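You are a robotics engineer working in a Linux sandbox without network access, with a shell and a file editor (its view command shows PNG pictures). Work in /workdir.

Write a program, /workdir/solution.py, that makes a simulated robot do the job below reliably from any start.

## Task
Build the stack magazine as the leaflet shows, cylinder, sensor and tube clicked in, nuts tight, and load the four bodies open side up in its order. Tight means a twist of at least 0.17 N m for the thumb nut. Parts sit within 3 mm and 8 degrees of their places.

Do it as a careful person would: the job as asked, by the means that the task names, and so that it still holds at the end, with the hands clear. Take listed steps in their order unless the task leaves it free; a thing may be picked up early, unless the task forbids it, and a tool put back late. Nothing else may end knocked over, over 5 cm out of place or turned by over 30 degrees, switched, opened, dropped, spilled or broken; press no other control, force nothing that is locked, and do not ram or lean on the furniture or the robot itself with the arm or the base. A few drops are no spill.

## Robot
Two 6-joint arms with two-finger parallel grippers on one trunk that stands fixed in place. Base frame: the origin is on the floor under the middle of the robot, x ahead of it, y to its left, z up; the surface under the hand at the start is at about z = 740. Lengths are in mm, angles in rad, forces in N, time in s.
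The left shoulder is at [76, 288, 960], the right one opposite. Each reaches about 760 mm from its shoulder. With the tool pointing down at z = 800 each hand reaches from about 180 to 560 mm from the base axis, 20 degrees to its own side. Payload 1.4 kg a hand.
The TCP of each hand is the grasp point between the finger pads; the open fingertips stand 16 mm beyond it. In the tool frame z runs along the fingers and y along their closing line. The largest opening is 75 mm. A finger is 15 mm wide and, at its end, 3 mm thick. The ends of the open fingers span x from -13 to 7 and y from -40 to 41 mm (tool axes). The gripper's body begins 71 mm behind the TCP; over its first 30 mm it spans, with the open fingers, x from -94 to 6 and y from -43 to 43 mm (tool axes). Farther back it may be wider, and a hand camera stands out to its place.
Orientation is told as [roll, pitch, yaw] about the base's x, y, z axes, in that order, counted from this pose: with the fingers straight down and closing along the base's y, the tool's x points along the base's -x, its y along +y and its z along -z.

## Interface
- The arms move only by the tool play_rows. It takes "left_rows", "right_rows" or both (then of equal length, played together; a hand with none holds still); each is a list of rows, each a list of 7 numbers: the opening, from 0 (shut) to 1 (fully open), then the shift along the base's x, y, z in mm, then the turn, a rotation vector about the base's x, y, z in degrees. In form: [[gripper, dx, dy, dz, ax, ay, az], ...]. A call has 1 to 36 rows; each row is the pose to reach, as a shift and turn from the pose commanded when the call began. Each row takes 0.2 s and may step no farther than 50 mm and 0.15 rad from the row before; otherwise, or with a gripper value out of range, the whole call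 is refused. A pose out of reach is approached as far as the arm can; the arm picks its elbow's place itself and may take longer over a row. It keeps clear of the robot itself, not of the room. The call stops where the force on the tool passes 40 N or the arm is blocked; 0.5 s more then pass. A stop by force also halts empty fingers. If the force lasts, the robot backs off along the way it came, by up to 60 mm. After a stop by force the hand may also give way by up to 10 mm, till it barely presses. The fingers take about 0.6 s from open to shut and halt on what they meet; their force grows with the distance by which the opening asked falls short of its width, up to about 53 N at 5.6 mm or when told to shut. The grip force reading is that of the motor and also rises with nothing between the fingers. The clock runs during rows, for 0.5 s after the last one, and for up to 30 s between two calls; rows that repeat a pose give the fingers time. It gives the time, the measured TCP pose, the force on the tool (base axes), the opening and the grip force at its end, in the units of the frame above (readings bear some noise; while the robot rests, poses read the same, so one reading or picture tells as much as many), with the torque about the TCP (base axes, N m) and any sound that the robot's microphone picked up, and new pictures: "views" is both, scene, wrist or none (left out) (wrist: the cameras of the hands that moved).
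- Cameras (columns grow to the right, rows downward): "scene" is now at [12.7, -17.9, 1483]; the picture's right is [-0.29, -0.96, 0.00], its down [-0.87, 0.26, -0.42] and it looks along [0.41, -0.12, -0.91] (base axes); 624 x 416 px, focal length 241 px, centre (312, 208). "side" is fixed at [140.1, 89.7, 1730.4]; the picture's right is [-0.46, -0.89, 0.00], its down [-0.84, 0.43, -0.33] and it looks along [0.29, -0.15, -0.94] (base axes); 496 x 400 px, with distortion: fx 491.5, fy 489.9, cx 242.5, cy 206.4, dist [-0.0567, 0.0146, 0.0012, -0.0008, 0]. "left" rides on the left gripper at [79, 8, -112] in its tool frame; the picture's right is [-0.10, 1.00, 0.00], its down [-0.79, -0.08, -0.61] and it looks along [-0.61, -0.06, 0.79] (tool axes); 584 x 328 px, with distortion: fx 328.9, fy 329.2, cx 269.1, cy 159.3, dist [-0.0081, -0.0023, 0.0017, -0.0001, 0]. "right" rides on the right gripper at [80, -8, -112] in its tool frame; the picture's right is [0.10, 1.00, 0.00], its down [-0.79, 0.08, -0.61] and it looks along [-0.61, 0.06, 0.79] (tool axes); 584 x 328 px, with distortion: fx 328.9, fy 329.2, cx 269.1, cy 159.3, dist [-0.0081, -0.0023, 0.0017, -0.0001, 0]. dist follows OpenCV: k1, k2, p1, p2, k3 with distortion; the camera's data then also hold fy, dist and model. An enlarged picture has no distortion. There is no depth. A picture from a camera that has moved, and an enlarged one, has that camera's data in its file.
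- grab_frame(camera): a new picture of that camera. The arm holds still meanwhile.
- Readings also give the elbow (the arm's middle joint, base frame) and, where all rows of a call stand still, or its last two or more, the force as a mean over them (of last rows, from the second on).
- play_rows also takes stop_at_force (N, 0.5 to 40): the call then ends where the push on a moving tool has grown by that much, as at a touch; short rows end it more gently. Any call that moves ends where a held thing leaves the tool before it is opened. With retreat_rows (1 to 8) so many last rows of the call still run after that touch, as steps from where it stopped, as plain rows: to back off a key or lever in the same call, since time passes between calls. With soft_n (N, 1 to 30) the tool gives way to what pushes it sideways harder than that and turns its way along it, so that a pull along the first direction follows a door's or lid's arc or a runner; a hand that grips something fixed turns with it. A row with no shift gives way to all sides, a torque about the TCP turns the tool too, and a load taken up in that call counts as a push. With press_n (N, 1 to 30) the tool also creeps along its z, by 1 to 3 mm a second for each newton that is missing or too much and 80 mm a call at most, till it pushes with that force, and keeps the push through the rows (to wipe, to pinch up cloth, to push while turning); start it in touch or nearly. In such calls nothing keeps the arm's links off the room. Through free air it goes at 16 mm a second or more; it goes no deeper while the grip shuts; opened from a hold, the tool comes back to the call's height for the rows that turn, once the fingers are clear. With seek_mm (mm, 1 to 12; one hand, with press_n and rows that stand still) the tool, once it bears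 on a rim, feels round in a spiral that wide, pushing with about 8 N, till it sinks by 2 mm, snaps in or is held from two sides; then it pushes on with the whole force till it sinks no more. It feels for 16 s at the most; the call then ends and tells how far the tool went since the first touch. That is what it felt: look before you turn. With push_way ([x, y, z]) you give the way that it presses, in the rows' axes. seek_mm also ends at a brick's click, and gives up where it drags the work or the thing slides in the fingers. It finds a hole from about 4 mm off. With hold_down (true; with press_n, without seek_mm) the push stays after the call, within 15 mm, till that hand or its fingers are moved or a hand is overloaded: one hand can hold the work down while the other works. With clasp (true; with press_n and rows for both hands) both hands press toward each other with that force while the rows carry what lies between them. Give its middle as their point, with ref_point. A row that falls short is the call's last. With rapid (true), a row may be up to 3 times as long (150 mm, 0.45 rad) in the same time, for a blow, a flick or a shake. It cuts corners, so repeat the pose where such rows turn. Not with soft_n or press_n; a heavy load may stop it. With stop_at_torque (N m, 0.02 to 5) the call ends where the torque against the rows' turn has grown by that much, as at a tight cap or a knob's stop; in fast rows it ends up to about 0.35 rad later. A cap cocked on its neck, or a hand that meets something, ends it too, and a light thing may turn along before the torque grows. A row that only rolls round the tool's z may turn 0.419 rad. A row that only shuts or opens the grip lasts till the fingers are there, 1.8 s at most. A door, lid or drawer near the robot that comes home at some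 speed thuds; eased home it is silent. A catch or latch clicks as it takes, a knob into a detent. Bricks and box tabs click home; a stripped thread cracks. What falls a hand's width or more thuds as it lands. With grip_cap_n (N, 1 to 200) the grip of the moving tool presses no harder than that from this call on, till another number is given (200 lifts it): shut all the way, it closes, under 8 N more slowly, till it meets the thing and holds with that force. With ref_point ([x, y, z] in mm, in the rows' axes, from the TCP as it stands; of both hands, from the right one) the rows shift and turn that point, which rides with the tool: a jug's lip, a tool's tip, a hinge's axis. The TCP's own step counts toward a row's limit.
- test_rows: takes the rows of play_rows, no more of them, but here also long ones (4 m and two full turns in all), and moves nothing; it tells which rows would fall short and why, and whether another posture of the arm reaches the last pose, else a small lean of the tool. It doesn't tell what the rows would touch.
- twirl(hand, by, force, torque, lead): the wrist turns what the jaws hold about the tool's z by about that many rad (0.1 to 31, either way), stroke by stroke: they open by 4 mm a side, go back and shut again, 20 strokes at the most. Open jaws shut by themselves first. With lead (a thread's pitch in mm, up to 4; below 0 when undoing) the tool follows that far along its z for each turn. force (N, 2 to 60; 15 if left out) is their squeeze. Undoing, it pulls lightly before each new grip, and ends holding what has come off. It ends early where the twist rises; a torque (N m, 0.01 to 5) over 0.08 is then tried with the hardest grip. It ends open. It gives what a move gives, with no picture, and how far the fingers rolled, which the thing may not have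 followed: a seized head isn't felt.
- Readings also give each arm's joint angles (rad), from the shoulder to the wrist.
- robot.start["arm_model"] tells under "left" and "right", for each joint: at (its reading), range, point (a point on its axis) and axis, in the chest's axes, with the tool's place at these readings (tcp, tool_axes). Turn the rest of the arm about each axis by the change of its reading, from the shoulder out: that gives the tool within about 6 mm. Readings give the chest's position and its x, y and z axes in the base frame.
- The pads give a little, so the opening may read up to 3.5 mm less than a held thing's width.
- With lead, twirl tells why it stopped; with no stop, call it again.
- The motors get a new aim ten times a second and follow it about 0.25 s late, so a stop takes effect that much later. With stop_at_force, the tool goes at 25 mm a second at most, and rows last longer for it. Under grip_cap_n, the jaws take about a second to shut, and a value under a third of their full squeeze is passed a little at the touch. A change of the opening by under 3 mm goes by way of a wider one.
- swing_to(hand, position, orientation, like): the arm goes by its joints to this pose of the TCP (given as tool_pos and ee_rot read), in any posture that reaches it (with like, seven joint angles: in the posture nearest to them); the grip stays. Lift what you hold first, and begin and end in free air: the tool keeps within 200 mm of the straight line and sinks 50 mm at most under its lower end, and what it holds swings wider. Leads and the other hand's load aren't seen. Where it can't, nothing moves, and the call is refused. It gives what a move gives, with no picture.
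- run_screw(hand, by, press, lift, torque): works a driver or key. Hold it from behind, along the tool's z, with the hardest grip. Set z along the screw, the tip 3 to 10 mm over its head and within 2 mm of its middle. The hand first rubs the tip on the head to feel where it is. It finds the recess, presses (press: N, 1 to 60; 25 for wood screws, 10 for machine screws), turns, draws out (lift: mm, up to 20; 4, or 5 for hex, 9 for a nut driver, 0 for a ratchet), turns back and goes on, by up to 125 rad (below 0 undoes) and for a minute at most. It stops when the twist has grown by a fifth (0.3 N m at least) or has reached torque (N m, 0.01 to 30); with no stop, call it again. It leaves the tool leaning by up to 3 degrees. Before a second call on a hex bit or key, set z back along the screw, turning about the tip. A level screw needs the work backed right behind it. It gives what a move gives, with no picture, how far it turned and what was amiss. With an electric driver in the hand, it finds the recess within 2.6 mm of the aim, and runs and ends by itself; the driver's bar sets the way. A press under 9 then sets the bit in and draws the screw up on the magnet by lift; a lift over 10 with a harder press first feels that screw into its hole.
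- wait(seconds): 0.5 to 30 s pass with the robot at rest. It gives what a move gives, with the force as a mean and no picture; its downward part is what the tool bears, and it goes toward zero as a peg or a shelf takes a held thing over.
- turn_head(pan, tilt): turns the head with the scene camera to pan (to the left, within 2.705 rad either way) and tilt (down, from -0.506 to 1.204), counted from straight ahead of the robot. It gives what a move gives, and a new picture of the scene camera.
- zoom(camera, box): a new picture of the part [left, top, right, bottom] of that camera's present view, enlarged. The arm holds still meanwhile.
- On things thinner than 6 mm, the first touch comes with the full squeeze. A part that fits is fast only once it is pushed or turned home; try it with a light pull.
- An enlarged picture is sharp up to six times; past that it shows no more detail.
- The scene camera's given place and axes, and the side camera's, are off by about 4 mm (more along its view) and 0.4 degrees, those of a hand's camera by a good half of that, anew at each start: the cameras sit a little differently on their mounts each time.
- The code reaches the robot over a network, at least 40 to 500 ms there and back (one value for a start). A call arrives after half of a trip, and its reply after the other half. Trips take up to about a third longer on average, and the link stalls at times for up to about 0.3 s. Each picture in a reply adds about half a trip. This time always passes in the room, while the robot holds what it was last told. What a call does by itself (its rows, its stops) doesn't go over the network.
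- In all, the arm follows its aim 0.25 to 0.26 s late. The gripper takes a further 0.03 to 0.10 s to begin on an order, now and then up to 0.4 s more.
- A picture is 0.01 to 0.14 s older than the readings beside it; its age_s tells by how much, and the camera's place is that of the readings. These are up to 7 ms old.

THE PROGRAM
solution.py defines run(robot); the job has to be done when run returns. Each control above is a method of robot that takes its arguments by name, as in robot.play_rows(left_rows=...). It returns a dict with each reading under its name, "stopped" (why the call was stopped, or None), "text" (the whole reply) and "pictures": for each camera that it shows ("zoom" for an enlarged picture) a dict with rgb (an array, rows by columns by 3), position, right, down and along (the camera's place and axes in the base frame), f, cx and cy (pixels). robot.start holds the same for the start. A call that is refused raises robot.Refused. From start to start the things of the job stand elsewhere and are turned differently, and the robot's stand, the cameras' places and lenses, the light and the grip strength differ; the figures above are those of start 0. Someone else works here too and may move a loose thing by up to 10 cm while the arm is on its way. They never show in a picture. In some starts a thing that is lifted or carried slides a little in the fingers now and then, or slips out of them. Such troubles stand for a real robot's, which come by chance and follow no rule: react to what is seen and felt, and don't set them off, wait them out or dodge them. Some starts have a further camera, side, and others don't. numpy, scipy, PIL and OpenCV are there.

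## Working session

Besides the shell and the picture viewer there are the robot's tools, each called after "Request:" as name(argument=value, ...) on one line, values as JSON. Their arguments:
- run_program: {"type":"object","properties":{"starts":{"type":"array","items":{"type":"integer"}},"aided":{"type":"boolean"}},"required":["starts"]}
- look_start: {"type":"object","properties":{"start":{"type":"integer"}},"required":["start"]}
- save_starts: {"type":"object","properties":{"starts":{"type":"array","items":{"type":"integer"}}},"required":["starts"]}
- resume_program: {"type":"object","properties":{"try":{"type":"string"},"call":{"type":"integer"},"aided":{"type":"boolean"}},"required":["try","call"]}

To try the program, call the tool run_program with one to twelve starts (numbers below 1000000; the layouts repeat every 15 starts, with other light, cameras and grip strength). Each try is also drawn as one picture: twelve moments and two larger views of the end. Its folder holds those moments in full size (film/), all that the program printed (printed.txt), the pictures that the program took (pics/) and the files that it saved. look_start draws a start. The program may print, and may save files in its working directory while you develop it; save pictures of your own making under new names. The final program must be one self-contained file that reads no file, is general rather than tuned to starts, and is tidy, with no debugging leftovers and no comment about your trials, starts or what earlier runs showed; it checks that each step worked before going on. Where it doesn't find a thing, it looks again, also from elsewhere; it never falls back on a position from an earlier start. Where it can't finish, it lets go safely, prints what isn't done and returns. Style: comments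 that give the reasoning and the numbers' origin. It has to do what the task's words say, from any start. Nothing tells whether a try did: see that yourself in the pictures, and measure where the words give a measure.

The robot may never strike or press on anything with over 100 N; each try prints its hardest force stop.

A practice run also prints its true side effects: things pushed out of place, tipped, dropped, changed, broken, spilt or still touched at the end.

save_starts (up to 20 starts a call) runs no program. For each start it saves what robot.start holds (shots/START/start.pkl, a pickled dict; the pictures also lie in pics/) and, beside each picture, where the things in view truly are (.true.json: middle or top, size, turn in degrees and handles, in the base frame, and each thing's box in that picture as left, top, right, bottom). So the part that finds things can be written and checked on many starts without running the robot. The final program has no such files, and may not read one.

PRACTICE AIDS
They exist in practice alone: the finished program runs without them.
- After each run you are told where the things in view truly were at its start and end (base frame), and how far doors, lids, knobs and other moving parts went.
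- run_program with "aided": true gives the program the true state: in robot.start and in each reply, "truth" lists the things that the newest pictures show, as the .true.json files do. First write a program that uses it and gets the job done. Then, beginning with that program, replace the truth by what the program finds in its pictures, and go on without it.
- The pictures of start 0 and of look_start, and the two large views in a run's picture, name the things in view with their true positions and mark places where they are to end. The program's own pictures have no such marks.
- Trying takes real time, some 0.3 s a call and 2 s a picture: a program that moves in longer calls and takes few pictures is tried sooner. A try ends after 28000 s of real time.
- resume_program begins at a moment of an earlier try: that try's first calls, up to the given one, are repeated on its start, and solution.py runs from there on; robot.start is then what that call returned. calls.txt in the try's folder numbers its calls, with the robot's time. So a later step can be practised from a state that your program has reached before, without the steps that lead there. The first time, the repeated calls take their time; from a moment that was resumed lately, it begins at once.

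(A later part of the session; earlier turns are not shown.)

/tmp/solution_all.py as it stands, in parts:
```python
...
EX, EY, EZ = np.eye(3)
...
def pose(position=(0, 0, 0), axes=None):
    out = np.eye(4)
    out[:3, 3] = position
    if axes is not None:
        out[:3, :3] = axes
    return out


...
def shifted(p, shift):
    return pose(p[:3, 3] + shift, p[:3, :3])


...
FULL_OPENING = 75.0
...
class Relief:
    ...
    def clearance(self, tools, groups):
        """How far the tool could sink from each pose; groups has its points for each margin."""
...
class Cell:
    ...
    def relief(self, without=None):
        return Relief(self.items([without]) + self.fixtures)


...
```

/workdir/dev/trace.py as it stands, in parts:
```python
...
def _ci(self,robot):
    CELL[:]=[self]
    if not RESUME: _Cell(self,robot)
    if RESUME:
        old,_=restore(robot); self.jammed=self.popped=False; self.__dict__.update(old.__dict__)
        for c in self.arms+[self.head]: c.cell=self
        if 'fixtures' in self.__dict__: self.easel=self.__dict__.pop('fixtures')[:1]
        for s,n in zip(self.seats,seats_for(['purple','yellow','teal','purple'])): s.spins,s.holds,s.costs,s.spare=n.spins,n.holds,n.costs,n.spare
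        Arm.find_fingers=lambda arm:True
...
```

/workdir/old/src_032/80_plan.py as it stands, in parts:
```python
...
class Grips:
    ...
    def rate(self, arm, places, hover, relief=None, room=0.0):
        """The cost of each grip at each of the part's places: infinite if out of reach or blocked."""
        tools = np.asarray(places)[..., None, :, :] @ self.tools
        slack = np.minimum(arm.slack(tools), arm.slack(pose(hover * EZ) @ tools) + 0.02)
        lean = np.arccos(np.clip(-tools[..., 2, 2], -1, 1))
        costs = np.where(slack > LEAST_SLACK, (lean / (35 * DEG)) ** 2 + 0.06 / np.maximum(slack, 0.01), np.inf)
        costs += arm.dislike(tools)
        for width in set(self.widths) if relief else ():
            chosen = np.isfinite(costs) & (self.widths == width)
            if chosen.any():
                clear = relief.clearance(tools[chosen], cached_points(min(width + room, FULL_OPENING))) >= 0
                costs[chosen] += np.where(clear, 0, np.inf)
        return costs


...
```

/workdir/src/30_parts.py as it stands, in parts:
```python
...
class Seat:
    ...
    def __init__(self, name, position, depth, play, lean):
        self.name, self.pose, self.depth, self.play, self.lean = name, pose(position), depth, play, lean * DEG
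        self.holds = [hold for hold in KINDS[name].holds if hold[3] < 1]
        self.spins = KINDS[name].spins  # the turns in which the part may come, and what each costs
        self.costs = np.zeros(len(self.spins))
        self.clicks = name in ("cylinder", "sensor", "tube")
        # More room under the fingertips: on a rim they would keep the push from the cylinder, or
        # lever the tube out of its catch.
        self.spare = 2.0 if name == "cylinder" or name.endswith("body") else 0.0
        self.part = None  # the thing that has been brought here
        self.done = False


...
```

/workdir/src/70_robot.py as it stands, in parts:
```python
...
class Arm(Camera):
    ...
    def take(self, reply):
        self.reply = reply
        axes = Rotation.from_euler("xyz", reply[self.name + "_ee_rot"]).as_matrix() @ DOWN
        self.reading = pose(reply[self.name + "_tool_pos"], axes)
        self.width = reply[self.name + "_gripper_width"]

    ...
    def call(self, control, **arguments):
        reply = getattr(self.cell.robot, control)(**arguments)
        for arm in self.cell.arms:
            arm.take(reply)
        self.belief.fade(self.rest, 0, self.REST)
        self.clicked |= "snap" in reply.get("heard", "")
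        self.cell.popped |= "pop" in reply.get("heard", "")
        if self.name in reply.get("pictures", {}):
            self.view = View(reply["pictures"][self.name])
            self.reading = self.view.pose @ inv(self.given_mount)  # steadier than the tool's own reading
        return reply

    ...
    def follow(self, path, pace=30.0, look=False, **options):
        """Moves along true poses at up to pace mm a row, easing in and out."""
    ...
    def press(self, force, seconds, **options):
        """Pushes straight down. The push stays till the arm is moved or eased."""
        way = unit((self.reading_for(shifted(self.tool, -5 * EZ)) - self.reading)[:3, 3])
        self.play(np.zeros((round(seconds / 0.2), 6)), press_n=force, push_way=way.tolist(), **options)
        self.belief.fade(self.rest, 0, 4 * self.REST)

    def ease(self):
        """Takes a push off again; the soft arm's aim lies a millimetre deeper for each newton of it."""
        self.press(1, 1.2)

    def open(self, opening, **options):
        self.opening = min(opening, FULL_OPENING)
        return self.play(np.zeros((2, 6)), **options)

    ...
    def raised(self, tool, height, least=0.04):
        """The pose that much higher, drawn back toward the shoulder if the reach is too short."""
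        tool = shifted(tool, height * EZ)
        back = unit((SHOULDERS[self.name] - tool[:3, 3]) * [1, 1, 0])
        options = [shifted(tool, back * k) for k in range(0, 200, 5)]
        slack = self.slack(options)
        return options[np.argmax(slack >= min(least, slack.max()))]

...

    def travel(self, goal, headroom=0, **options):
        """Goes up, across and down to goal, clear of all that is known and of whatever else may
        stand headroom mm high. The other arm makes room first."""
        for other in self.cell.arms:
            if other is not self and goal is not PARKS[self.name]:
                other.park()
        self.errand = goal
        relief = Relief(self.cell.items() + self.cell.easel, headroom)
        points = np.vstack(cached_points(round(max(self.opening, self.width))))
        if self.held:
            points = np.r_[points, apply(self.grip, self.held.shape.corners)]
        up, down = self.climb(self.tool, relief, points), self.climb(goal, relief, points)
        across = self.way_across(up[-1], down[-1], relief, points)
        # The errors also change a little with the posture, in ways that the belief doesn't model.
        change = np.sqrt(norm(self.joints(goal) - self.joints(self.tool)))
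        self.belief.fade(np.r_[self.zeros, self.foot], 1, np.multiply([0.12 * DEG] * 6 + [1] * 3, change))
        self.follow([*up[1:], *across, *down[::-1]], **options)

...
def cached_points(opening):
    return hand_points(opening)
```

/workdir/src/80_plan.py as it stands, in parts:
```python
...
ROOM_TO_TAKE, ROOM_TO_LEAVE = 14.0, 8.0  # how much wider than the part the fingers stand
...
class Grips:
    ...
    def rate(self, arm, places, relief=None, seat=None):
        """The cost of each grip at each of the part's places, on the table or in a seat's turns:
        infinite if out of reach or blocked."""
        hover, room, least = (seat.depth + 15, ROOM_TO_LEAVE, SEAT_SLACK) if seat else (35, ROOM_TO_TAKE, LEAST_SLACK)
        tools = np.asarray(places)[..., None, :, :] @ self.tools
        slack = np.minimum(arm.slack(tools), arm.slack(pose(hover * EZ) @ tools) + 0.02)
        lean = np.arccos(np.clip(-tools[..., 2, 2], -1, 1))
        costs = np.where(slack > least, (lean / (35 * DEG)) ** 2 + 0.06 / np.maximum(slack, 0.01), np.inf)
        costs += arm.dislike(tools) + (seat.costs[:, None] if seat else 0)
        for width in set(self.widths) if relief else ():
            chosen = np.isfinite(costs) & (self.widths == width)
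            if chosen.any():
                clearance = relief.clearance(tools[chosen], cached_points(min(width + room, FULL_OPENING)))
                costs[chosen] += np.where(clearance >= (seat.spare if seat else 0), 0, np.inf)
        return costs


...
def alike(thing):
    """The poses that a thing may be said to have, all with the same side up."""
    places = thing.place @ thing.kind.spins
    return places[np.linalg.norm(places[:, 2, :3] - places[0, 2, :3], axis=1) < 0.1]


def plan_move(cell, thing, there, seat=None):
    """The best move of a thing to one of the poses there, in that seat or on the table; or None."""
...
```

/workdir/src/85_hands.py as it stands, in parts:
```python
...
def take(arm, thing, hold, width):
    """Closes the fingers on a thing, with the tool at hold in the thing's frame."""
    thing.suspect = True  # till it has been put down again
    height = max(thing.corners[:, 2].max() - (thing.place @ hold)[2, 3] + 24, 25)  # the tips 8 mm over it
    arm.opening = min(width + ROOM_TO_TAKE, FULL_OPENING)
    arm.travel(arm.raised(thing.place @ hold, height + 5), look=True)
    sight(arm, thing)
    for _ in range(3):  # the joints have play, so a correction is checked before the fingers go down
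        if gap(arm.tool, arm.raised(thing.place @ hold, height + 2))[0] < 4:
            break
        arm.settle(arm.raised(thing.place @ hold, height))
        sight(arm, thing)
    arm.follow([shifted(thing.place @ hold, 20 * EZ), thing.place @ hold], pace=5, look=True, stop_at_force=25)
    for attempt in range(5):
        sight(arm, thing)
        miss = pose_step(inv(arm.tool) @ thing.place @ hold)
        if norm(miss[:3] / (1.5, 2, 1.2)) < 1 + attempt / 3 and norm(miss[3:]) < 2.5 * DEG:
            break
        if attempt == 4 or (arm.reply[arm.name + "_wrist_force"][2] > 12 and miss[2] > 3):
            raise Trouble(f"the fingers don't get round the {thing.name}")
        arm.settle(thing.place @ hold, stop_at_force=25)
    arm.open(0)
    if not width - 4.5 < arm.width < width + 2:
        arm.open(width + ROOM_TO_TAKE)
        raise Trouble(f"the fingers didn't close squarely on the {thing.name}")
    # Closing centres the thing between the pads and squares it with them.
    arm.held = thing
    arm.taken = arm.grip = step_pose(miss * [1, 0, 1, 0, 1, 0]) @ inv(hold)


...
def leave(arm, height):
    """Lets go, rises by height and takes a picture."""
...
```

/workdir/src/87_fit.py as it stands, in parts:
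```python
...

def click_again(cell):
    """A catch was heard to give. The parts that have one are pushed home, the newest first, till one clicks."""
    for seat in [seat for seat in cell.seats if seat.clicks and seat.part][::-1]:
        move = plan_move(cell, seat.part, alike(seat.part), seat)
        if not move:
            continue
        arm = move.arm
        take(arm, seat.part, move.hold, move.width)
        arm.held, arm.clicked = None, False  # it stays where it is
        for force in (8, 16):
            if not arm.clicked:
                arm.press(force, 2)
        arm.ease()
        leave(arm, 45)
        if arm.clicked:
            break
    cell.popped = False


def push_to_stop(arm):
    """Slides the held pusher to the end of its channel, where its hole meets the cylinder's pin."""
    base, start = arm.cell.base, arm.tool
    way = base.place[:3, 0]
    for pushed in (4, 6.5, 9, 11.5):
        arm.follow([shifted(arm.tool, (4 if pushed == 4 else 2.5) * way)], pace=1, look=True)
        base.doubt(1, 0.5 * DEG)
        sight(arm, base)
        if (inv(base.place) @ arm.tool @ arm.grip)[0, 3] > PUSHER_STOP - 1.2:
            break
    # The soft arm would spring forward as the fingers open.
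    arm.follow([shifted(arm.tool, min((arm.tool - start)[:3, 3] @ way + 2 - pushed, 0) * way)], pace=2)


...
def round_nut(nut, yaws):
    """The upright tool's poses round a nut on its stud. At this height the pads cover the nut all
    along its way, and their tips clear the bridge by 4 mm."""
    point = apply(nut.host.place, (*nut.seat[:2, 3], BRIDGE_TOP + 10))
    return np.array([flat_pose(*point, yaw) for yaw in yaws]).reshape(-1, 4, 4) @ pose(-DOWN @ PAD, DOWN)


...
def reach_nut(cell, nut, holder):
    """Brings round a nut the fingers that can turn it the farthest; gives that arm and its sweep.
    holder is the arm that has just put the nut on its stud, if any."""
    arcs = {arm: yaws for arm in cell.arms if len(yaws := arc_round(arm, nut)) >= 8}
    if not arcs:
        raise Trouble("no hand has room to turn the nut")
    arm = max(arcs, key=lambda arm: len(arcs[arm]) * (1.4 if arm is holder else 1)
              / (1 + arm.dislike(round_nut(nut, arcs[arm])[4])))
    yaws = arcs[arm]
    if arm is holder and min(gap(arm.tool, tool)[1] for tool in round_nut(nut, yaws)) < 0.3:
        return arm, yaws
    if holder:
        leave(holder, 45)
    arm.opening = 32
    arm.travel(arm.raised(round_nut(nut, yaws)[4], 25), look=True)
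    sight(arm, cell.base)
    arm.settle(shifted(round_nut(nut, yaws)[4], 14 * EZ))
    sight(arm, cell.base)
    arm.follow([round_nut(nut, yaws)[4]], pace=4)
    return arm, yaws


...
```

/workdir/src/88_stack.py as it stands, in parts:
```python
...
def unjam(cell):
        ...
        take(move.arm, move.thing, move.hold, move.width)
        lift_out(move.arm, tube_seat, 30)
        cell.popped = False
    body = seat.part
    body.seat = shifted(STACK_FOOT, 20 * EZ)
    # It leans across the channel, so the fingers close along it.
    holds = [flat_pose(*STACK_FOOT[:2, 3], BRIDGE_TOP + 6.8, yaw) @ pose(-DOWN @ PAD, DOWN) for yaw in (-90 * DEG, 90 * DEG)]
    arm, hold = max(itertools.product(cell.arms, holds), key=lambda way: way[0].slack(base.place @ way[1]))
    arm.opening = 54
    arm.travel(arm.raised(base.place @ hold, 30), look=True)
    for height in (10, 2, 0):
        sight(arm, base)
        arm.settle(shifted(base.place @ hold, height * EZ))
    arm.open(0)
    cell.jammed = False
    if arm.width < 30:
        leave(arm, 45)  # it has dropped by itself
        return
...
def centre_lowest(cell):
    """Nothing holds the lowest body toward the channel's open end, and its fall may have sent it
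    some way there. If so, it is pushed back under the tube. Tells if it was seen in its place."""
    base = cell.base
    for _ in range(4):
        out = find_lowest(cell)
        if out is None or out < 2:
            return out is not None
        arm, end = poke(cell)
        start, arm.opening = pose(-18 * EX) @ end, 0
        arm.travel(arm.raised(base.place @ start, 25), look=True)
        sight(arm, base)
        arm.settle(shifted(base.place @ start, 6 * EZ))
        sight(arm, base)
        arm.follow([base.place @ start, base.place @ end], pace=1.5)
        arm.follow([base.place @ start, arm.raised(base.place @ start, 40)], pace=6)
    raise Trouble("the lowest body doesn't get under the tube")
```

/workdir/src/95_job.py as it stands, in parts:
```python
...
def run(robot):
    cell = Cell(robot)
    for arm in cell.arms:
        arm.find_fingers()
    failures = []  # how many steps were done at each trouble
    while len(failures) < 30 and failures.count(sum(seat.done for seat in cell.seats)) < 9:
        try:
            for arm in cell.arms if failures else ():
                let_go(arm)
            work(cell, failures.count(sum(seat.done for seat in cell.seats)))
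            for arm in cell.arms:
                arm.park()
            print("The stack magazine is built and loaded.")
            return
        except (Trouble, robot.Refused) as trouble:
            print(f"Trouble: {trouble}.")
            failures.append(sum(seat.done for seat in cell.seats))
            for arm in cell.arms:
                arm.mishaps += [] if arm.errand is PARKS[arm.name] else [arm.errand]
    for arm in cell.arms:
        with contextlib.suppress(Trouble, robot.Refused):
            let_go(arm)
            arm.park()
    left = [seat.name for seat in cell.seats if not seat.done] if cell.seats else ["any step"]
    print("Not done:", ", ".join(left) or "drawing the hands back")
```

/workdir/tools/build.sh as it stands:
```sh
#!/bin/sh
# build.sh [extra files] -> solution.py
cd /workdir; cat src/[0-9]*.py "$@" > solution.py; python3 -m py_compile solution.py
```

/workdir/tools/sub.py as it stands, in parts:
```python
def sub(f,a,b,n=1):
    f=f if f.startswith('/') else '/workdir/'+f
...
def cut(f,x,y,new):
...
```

View /tmp/a.png

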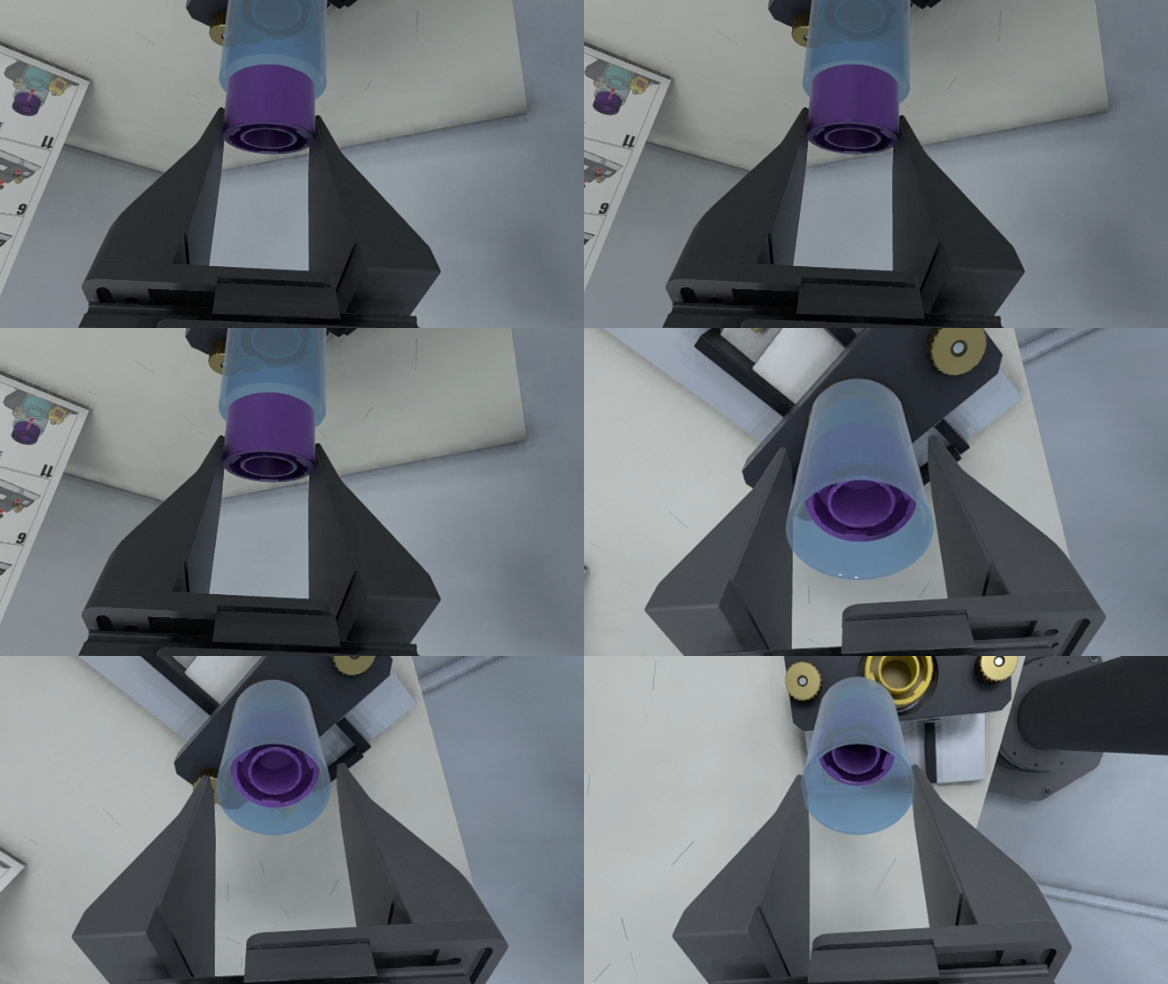

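```bash
cd /workdir; export OMP_NUM_THREADS=1; grep -n "opening = \|opening, \|\.opening" src/*.py | grep -v "^src/50"; cat > /tmp/e.py <<'E'
exec(open('/workdir/tools/sub.py').read())
cut('src/30_parts.py','        # More room under the fingertips','        self.part = None','')
sub('src/80_plan.py','''                clearance = relief.clearance(tools[chosen], cached_points(min(width + room, FULL_OPENING)))
                costs[chosen] += np.where(clearance >= (seat.spare if seat else 0), 0, np.inf)''','''                clear = relief.clearance(tools[chosen], cached_points(min(width + room, FULL_OPENING))) >= 0
                costs[chosen] += np.where(clear, 0, np.inf)''')
sub('dev/trace.py','s.spins,s.holds,s.costs,s.spare=n.spins,n.holds,n.costs,n.spare','s.spins,s.holds,s.costs=n.spins,n.holds,n.costs')
sub('src/70_robot.py','''        self.clicked |= "snap" in reply.get("heard", "")
        self.cell.popped |= "pop" in reply.get("heard", "")
''','''        heard = reply.get("heard", "")  # a catch snaps as it takes, and pops as it gives
        self.clicked |= "snap" in heard
        if "snap" in heard or "pop" in heard:
            self.cell.popped = heard.rfind("pop") > heard.rfind("snap")
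''')
sub('src/70_robot.py','''    def travel(self, goal, headroom=0, **options):
        """Goes up, across and down to goal, clear of all that is known and of whatever else may
        stand headroom mm high. The other arm makes room first."""
''','''    def travel(self, goal, opening=None, headroom=0, **options):
        """Goes up, across and down to goal, and to that opening, clear of all that is known and of
        whatever else may stand headroom mm high. The other arm makes room first."""
        opening = self.opening if opening is None else min(opening, FULL_OPENING)
''')
sub('src/70_robot.py','cached_points(round(max(self.opening, self.width))))','cached_points(round(max(opening, self.width))))')
sub('src/70_robot.py','''        self.follow([*up[1:], *across, *down[::-1]], **options)''','''        if opening < self.opening and len(up) > 1:  # the fingers may still stand round what they have left
            self.follow(up[1:])
            up = []
        self.opening = opening
        self.follow([*up[1:], *across, *down[::-1]], **options)''')
sub('src/85_hands.py','''    arm.opening = min(width + ROOM_TO_TAKE, FULL_OPENING)
    arm.travel(arm.raised(thing.place @ hold, height + 5), look=True)''','''    arm.travel(arm.raised(thing.place @ hold, height + 5), width + ROOM_TO_TAKE, look=True)''')
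sub('src/87_fit.py','''    arm.opening = 32
    arm.travel(arm.raised(round_nut(nut, yaws)[4], 25), look=True)''','''    arm.travel(arm.raised(round_nut(nut, yaws)[4], 25), opening=32, look=True)''')
sub('src/88_stack.py','''    arm.opening = 54
    arm.travel(arm.raised(base.place @ hold, 30), look=True)''','''    arm.travel(arm.raised(base.place @ hold, 30), opening=54, look=True)''')
sub('src/88_stack.py','''        start, arm.opening = pose(-18 * EX) @ end, 0
        arm.travel(arm.raised(base.place @ start, 25), look=True)''','''        start = pose(-18 * EX) @ end
        arm.travel(arm.raised(base.place @ start, 25), opening=0, look=True)''')
cut('src/87_fit.py','def click_again','def push_to_stop','''def click_again(cell):
    """A catch was heard to give. The parts that have one are pushed home, the newest first, till one clicks."""
    for seat in reversed(cell.seats):
        move = cell.popped and seat.clicks and seat.part and plan_move(cell, seat.part, alike(seat.part), seat)
        if move:
            take(move.arm, seat.part, move.hold, move.width)
            move.arm.held = None  # it stays where it is
            for force in (8, 16):
                if cell.popped:
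                    move.arm.press(force, 2)
            move.arm.ease()
            leave(move.arm, 45)
    cell.popped = False


''')
sub('src/95_job.py','''    print("Not done:", ", ".join(left) or "drawing the hands back")''','''    left += ["clicking a loosened part in again"] * cell.popped
    print("Not done:", ", ".join(left) or "drawing the hands back")''')
E
python3 /tmp/e.py; echo; grep -n "\.opening" src/*.py; grep -n "travel(" src/*.py | cut -c1-170; cat > dev/e_pop.py <<'E'
def let_go(arm): raise Enough
_drop_in=drop_in
_line_up=line_up
def line_up(arm,base,seat,*a):
    if not hasattr(line_up,'n'): line_up.n=1; seat=shifted(seat,1.2*EY)
    return _line_up(arm,base,seat,*a)
E
tools/build.sh dev/shim.py dev/state.py dev/e_pop.py dev/trace.py
```

```text
src/70_robot.py:107:        self.opening = FULL_OPENING  # as ordered
src/70_robot.py:216:        rows = [[float(v) for v in (self.opening / FULL_OPENING, *step[:3], *step[3:] / DEG)] for step in steps]
src/70_robot.py:275:    def open(self, opening, **options):
src/70_robot.py:276:        self.opening = min(opening, FULL_OPENING)
src/70_robot.py:281:        self.held, self.opening = None, FULL_OPENING
src/70_robot.py:335:        points = np.vstack(cached_points(round(max(self.opening, self.width))))
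src/85_hands.py:41:    arm.opening = min(width + ROOM_TO_TAKE, FULL_OPENING)
src/87_fit.py:174:    arm.opening = 32
src/88_stack.py:92:    arm.opening = 54
src/88_stack.py:154:        start, arm.opening = pose(-18 * EX) @ end, 0

src/70_robot.py:107:        self.opening = FULL_OPENING  # as ordered
src/70_robot.py:218:        rows = [[float(v) for v in (self.opening / FULL_OPENING, *step[:3], *step[3:] / DEG)] for step in steps]
src/70_robot.py:278:        self.opening = min(opening, FULL_OPENING)
src/70_robot.py:283:        self.held, self.opening = None, FULL_OPENING
src/70_robot.py:332:        opening = self.opening if opening is None else min(opening, FULL_OPENING)
src/70_robot.py:346:        if opening < self.opening and len(up) > 1:  # the fingers may still stand round what they have left
src/70_robot.py:349:        self.opening = opening
src/70_robot.py:329:    def travel(self, goal, opening=None, headroom=0, **options):
src/70_robot.py:355:            self.travel(PARKS[self.name], headroom=135)
src/85_hands.py:15:    arm.travel(tool, look=True)
src/85_hands.py:41:    arm.travel(arm.raised(thing.place @ hold, height + 5), width + ROOM_TO_TAKE, look=True)
src/85_hands.py:92:    arm.travel(arm.raised(goal @ inv(arm.grip), 20), look=True)
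src/85_hands.py:112:    arm.travel(arm.raised(tool, 30))
src/87_fit.py:72:    arm.travel(base.place @ shifted(place, (seat.depth + 12) * EZ) @ inv(arm.grip), look=True)
src/87_fit.py:170:    arm.travel(arm.raised(round_nut(nut, yaws)[4], 25), opening=32, look=True)
src/88_stack.py:18:    arm.travel(base.place @ shifted(place, (seat.depth + 12) * EZ) @ inv(arm.grip), look=True)
src/88_stack.py:92:    arm.travel(arm.raised(base.place @ hold, 30), opening=54, look=True)
src/88_stack.py:154:        arm.travel(arm.raised(base.place @ start, 25), opening=0, look=True)
src/90_survey.py:273:            arm.travel(arm.vantage(np.array([x, y, TABLE_Z]), 0, 170), look=True)
src/90_survey.py:296:                arm.travel(arm.vantage(cell.base.place[:3, 3], roll, height), look=True)
```

Request:
resume_program(try="058_start109", call=450, aided=true)

```text
start 109: the program ran to its end; ended at 1675 s after 41 calls; force stops 0; side effects: none; picture: runs/060_start109/film.png
truly, at the start (base frame, mm): magazine base middle [571.0, -11.0, 771.0], turned -99.0 degrees; pusher block middle [719.0, 284.0, 751.0], turned -75.0 degrees; tube bridge middle [427.0, 42.0, 747.0], turned 10.0 degrees; wide-bore cylinder body middle [426.0, -154.0, 752.0], turned 1.0 degrees; wide-bore cylinder body middle [369.0, -83.0, 752.0], turned 146.0 degrees; wide-bore cylinder body middle [667.0, -191.0, 752.0], turned 147.0 degrees; wide-bore cylinder body middle [423.0, -225.0, 752.0], turned 133.0 degrees; feed cylinder middle [494.0, 232.0, 756.0], turned 174.0 degrees; light sensor middle [681.0, 152.0, 761.0], turned 77.0 degrees; thumb nut middle [430.0, -101.0, 746.0], turned 86.0 degrees; thumb nut middle [449.0, 308.0, 746.0], turned 156.0 degrees; stack tube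 middle [534.0, -330.0, 782.0], turned 79.0 degrees
truly, at the end (base frame, mm): magazine base middle [448.0, 67.0, 771.0], turned -74.0 degrees; pusher block middle [449.0, 63.0, 763.0], turned -73.0 degrees; tube bridge middle [435.0, 110.0, 785.0], turned 107.0 degrees; wide-bore cylinder body middle [436.0, 111.0, 764.0], turned 47.0 degrees; wide-bore cylinder body middle [435.0, 110.0, 789.0], turned -146.0 degrees; wide-bore cylinder body middle [435.0, 109.0, 814.0], turned 77.0 degrees; wide-bore cylinder body middle [435.0, 110.0, 839.0], turned 115.0 degrees; feed cylinder middle [466.0, 5.0, 774.0], turned -74.0 degrees; light sensor middle [465.0, 174.0, 769.0], turned -74.0 degrees; thumb nut middle [380.0, 94.0, 798.0], turned -96.0 degrees; thumb nut middle [491.0, 126.0, 798.0], turned 89.0 degrees; stack tube middle [435.0, 110.0, 824.0], turned -23.0 degrees
The stack magazine is built and loaded.
calls 491 t 1674.7
```

```bash
cd /workdir; cat runs/060_start109/trace.txt | cut -c1-220
```

```text
[453 0s] -- drag None base [449.7  67.4 740. ] yaw -73.0 tilt 0.0 TRUE [448.0, 67.0] z[740.0, 803.0] yaw -74.0 tilt 0
[453 0s] ===== purple body:r lean 35/35 w40 cost 2.6 from [ 428. -224.] to [437. 110.] -13
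[458 1563s]   took purple body in 5 w 38.7 gf 53.0
[460 1567s]     held purple body d0 sup 0.96 [-0.1  0.   0.1] [-0.  -0.3  0. ] w 38.7
[462 1578s]     lined in 2 [-0.1  1.9  0.8] [ 0.  -0.1 -0.3]
[463 1582s]     at [-3.7  7.2 10.6] [1.4 0.9 0.2] F [-1.6, -2.7, 8.8]
[465 1585s]     held purple body d0 sup 0.96 [-0.1  0.   0.1] [-0.  -0.3  0. ] w 38.7
[467 1594s]     lined in 2 [ 0.8 -0.5 -1.6] [-0.2 -0.2 -0. ]
[468 1598s]     at [0.1 1.  8.7] [ 0.4  0.  -0. ] F [-2.3, -1.2, 12.2]
[470 1600s]     held purple body d0 sup 0.96 [0.1 0.  0. ] [-0.1 -0.5  0. ] w 38.7
[471 1606s]     lined in 1 [ 0.4 -0.4  0.1] [-0.1 -0.   0.1]
[472 1610s]     at [-0.2  1.   8.9] [0.4 0.2 0.1] F [-2.0, -2.3, 8.7]
[474 1613s]     held purple body d0 sup 0.96 [-0.1  0.   0.2] [-0.1 -0.4  0. ] w 38.7
[476 1623s]     lined in 2 [-0.2  0.2  0.2] [0.1 0.  0.1]
[477 1627s]     at [-0.6  1.3  8.8] [0.8 0.4 0.1] F [-3.2, -2.8, 9.4]
[479 1630s]     held purple body d0 sup 0.96 [-0.1  0.   0.2] [-0.1 -0.4  0. ] w 38.7
[480 1635s]     lined in 1 [ 0.1 -0.6  0.3] [-0.3 -0.4  0.2]
[481 1639s]     at [ 0.7 -1.4 -0.7] [-0.1  0.1 -0.1] F [0.5, -0.4, 0.7]
[485 1652s]     fit right base sup 0.72 innov [-0.8 -2.6  3. ] [ 0.1  0.3 -0.4]
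[486 1652s]   body 0.93 [-44.95  -0.23  89.2 ] base [448.5  66.7 740. ] yaw -73.1 tilt 0.0 TRUE [435.0, 110.0] z[827.0, 852.0] yaw 115.0 tilt 0
[490 1668s]   body 0.73 [-46.11   0.25  12.5 ] base [448.6  66.7 740. ] yaw -73.1 tilt 0.0 TRUE [436.0, 111.0] z[752.0, 777.0] yaw 47.0 tilt 0
```

```bash
cd /workdir; cat > dev/e_pop.py <<'E'
def let_go(arm): raise Enough
def work(cell,attempt):
    cell.popped=True; click_again(cell)
E
tools/build.sh dev/shim.py dev/state.py dev/e_pop.py dev/trace.py
```

```text
(no output)
```

Request:
resume_program(try="058_start109", call=450, aided=true)

```text
start 109: the program ran to its end; ended at 1628 s after 33 calls; force stops 0; side effects: none; picture: runs/061_start109/film.png
truly, at the start (base frame, mm): magazine base middle [571.0, -11.0, 771.0], turned -99.0 degrees; pusher block middle [719.0, 284.0, 751.0], turned -75.0 degrees; tube bridge middle [427.0, 42.0, 747.0], turned 10.0 degrees; wide-bore cylinder body middle [426.0, -154.0, 752.0], turned 1.0 degrees; wide-bore cylinder body middle [369.0, -83.0, 752.0], turned 146.0 degrees; wide-bore cylinder body middle [667.0, -191.0, 752.0], turned 147.0 degrees; wide-bore cylinder body middle [423.0, -225.0, 752.0], turned 133.0 degrees; feed cylinder middle [494.0, 232.0, 756.0], turned 174.0 degrees; light sensor middle [681.0, 152.0, 761.0], turned 77.0 degrees; thumb nut middle [430.0, -101.0, 746.0], turned 86.0 degrees; thumb nut middle [449.0, 308.0, 746.0], turned 156.0 degrees; stack tube middle [534.0, -330.0, 782.0], turned 79.0 degrees
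truly, at the end (base frame, mm): magazine base middle [448.0, 67.0, 771.0], turned -74.0 degrees; pusher block middle [449.0, 63.0, 763.0], turned -73.0 degrees; tube bridge middle [435.0, 110.0, 785.0], turned 107.0 degrees; wide-bore cylinder body middle [435.0, 109.0, 814.0], turned 77.0 degrees; wide-bore cylinder body middle [423.0, -225.0, 752.0], turned 133.0 degrees; feed cylinder middle [466.0, 5.0, 774.0], turned -74.0 degrees; light sensor middle [465.0, 174.0, 769.0], turned -74.0 degrees; thumb nut middle [380.0, 94.0, 798.0], turned -96.0 degrees; thumb nut middle [491.0, 126.0, 798.0], turned 89.0 degrees; stack tube middle [435.0, 110.0, 824.0], turned -23.0 degrees
The stack magazine is built and loaded.
calls 483 t 1627.5
```

```bash
cd /workdir; cat runs/061_start109/trace.txt | cut -c1-220; sed -n 1,45p src/10_geometry.py; cat src/[0-9]*.py > /tmp/all.py; python3 -m pyflakes /tmp/all.py 2>&1 | head; awk 'length>125' /tmp/all.py | wc -l; grep -n -i "start [0-9]\|trial\|debug\|TODO\|truth\|batch \|earlier run\|print(" /tmp/all.py
```

```text
[453 0s] -- click again
[457 1554s]   took tube in 4 w 46.7 gf 52.8
[460 1562s]     eased [1.0, 0.2, 4.2]
[467 1580s]   took sensor in 5 w 15.0 gf 52.6
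[470 1588s]     eased [-0.7, 4.7, 3.2]
[477 1612s]   took cylinder in 5 w 21.0 gf 53.3
[480 1619s]     eased [-0.7, 0.6, 3.6]
import contextlib
import functools
import itertools

import cv2
import numpy as np
from scipy import ndimage
from scipy.spatial.transform import Rotation

# ---------------------------------------------------------------------------
# Geometry. Lengths are in mm, angles in rad; a pose is a 4 x 4 matrix.
# ---------------------------------------------------------------------------

DEG = np.pi / 180
EX, EY, EZ = np.eye(3)
DOWN = np.diag([-1.0, 1.0, -1.0])  # the tool's axes at roll = pitch = yaw = 0


def unit(v):
    return v / np.maximum(np.linalg.norm(v, axis=-1, keepdims=True), 1e-9)


def norm(v):
    return float(np.linalg.norm(v))


def wrap(angle, period=2 * np.pi):
    return (angle + period / 2) % period - period / 2


def rot(vector):
    return cv2.Rodrigues(np.array(vector, float))[0]


def rotvec(matrix):
    return Rotation.from_matrix(matrix[:3, :3]).as_rotvec()


def pose(position=(0, 0, 0), axes=None):
    out = np.eye(4)
    out[:3, 3] = position
    if axes is not None:
        out[:3, :3] = axes
    return out

python3.13: No module named pyflakes
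3
1067:    Its readings miss the truth by up to 6 degrees. A zero error and a slight gain error in each
1233:                self.play_poses(batch + batch[-1:], origin, views="wrist", **options)
2411:def leaflet_print():
2427:    points, shades = leaflet_print()
2430:        trials = best + spans * np.array(list(itertools.product(*(np.linspace(-1, 1, count) for count in counts))))
2431:        likeness = scene.likeness([flat_pose(x, y, TABLE_Z, yaw) for x, y, yaw in trials], points[::stride],
2433:        best, spans = trials[likeness.argmax()], 2.4 * spans / np.subtract(counts, 1)
2722:            print("The stack magazine is built and loaded.")
2725:            print(f"Trouble: {trouble}.")
2735:    print("Not done:", ", ".join(left) or "drawing the hands back")
```

```bash
cd /workdir; ls src; head -5 src/[0-9]*.py | head -30; cat src/[0-9]*.py > /tmp/all.py; awk 'length>125 {print FILENAME": "FNR": "$0}' src/*.py; python3 - <<'E'
import ast,re,collections
s=open('/tmp/all.py').read(); t=ast.parse(s)
names=[n.name for n in ast.walk(t) if isinstance(n,(ast.FunctionDef,ast.ClassDef))]+[x.id for n in t.body if isinstance(n,ast.Assign) for tg in n.targets for x in ast.walk(tg) if isinstance(x,ast.Name)]
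w=collections.Counter(re.findall(r'\w+',s))
print('unused:',[n for n in names if w[n]<2])
E
```

```text
10_geometry.py
20_shapes.py
30_parts.py
40_vision.py
50_arm.py
60_world.py
70_robot.py
75_cell.py
80_plan.py
85_hands.py
87_fit.py
88_stack.py
90_survey.py
95_job.py
==> src/10_geometry.py <==
import contextlib
import functools
import itertools

import cv2

==> src/20_shapes.py <==


# ---------------------------------------------------------------------------
# Shapes: convex solids with bores, their edges, and what a ray meets.
# ---------------------------------------------------------------------------

==> src/30_parts.py <==


# ---------------------------------------------------------------------------
# The parts, measured by fitting these shapes to close pictures from many sides. Each has its
# origin under its middle. Rounded edges make boxes look 0.3 to 0.4 mm smaller all round.

==> src/40_vision.py <==


# ---------------------------------------------------------------------------
# Vision: fit a shape's edges to a picture.
# ---------------------------------------------------------------------------

==> src/50_arm.py <==

src/70_robot.py: 37:         fit = Fit(view, thing.shape, guess, cov, lambda place: [(shape, place @ p) for shape, p in others] + self.own_items(),
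src/90_survey.py: 203:     places = [flat_pose(*spot, yaw) @ rest for spot in scene.blobs(materials_of(parts), size, kind.height, 5) for yaw in yaws]
src/90_survey.py: 205:     places = [pose(place[:3, 3], rot(turn * DEG * EZ) @ place[:3, :3]) for _, place in matches[:3] for turn in range(-12, 13, 4)]
unused: ['yaw_of', '__len__']
```

```bash
cd /workdir; ls src tools dev; cat tools/build.sh; head -40 src/10_geometry.py; grep -n "yaw_of" -r src dev tools | head -20; awk 'length>120 {print FILENAME": "FNR": "length}' src/*.py; grep -n "trials" src/*.py
```

```text
dev:
e_cyl.py
e_drop.py
e_jam.py
e_pop.py
e_pull.py
e_shake.py
e_stop8.py
e_trunk.py
e_tube.py
e_wig.py
force_poke.py
mosaics.pkl
shim.py
state.py
stop.py
trace.py
tumble.py

src:
10_geometry.py
20_shapes.py
30_parts.py
40_vision.py
50_arm.py
60_world.py
70_robot.py
75_cell.py
80_plan.py
85_hands.py
87_fit.py
88_stack.py
90_survey.py
95_job.py

tools:
build.sh
front.json
lay.py
lib.py
mont.py
params.py
resume.py
show.py
simplan.py
sub.py
sv.py
tr.sh
#!/bin/sh
# build.sh [extra files] -> solution.py
cd /workdir; cat src/[0-9]*.py "$@" > solution.py; python3 -m py_compile solution.py
import contextlib
import functools
import itertools

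import cv2
import numpy as np
from scipy import ndimage
from scipy.spatial.transform import Rotation

# ---------------------------------------------------------------------------
# Geometry. Lengths are in mm, angles in rad; a pose is a 4 x 4 matrix.
# ---------------------------------------------------------------------------

DEG = np.pi / 180
EX, EY, EZ = np.eye(3)
DOWN = np.diag([-1.0, 1.0, -1.0])  # the tool's axes at roll = pitch = yaw = 0


def unit(v):
    return v / np.maximum(np.linalg.norm(v, axis=-1, keepdims=True), 1e-9)


def norm(v):
    return float(np.linalg.norm(v))


def wrap(angle, period=2 * np.pi):
    return (angle + period / 2) % period - period / 2


def rot(vector):
    return cv2.Rodrigues(np.array(vector, float))[0]


def rotvec(matrix):
    return Rotation.from_matrix(matrix[:3, :3]).as_rotvec()


def pose(position=(0, 0, 0), axes=None):
    out = np.eye(4)
src/10_geometry.py:77:def yaw_of(p):
dev/trace.py:10:def _d(m): return f"{m.thing.name}:{m.arm.name[0]} lean {tilt_of(m.thing.place@m.hold@pose(axes=DOWN))/DEG:.0f}/{tilt_of(m.goal@m.hold@pose(axes=DOWN))/DEG:.0f} w{m.width} cost {m.cost:.1f} from {m.thing.place[:2,3].round()} to {m.goal[:2,3].round()} {yaw_of(m.goal)/DEG:.0f}"
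dev/e_drop.py:21:        q=p.copy(); q[:3,:3]=rot(yaw_of(p)*EZ); q[2,3]=TABLE_Z
dev/shim.py:32:def fmt(p): return f'{p[:3,3].round(1)} yaw {yaw_of(p)/DEG:.1f} tilt {tilt_of(p)/DEG:.1f}'
tools/lib.py:59:def fmt(p): return f'{p[:3,3].round(1)} yaw {yaw_of(p)/DEG:.1f} tilt {tilt_of(p)/DEG:.1f}'
tools/simplan.py:48:                go(mv); cell.base.lay(mv.goal,1,1); out.append(f'drag {d(mv)} to {mv.goal[:2,3].round()} {yaw_of(mv.goal)/DEG:.0f}')
src/70_robot.py: 37: 126
src/70_robot.py: 316: 122
src/80_plan.py: 202: 121
src/80_plan.py: 204: 123
src/88_stack.py: 90: 125
src/90_survey.py: 97: 121
src/90_survey.py: 162: 122
src/90_survey.py: 179: 124
src/90_survey.py: 203: 126
src/90_survey.py: 204: 125
src/90_survey.py: 205: 129
src/90_survey.py:173:        trials = best + spans * np.array(list(itertools.product(*(np.linspace(-1, 1, count) for count in counts))))
src/90_survey.py:174:        likeness = scene.likeness([flat_pose(x, y, TABLE_Z, yaw) for x, y, yaw in trials], points[::stride],
src/90_survey.py:176:        best, spans = trials[likeness.argmax()], 2.4 * spans / np.subtract(counts, 1)
```

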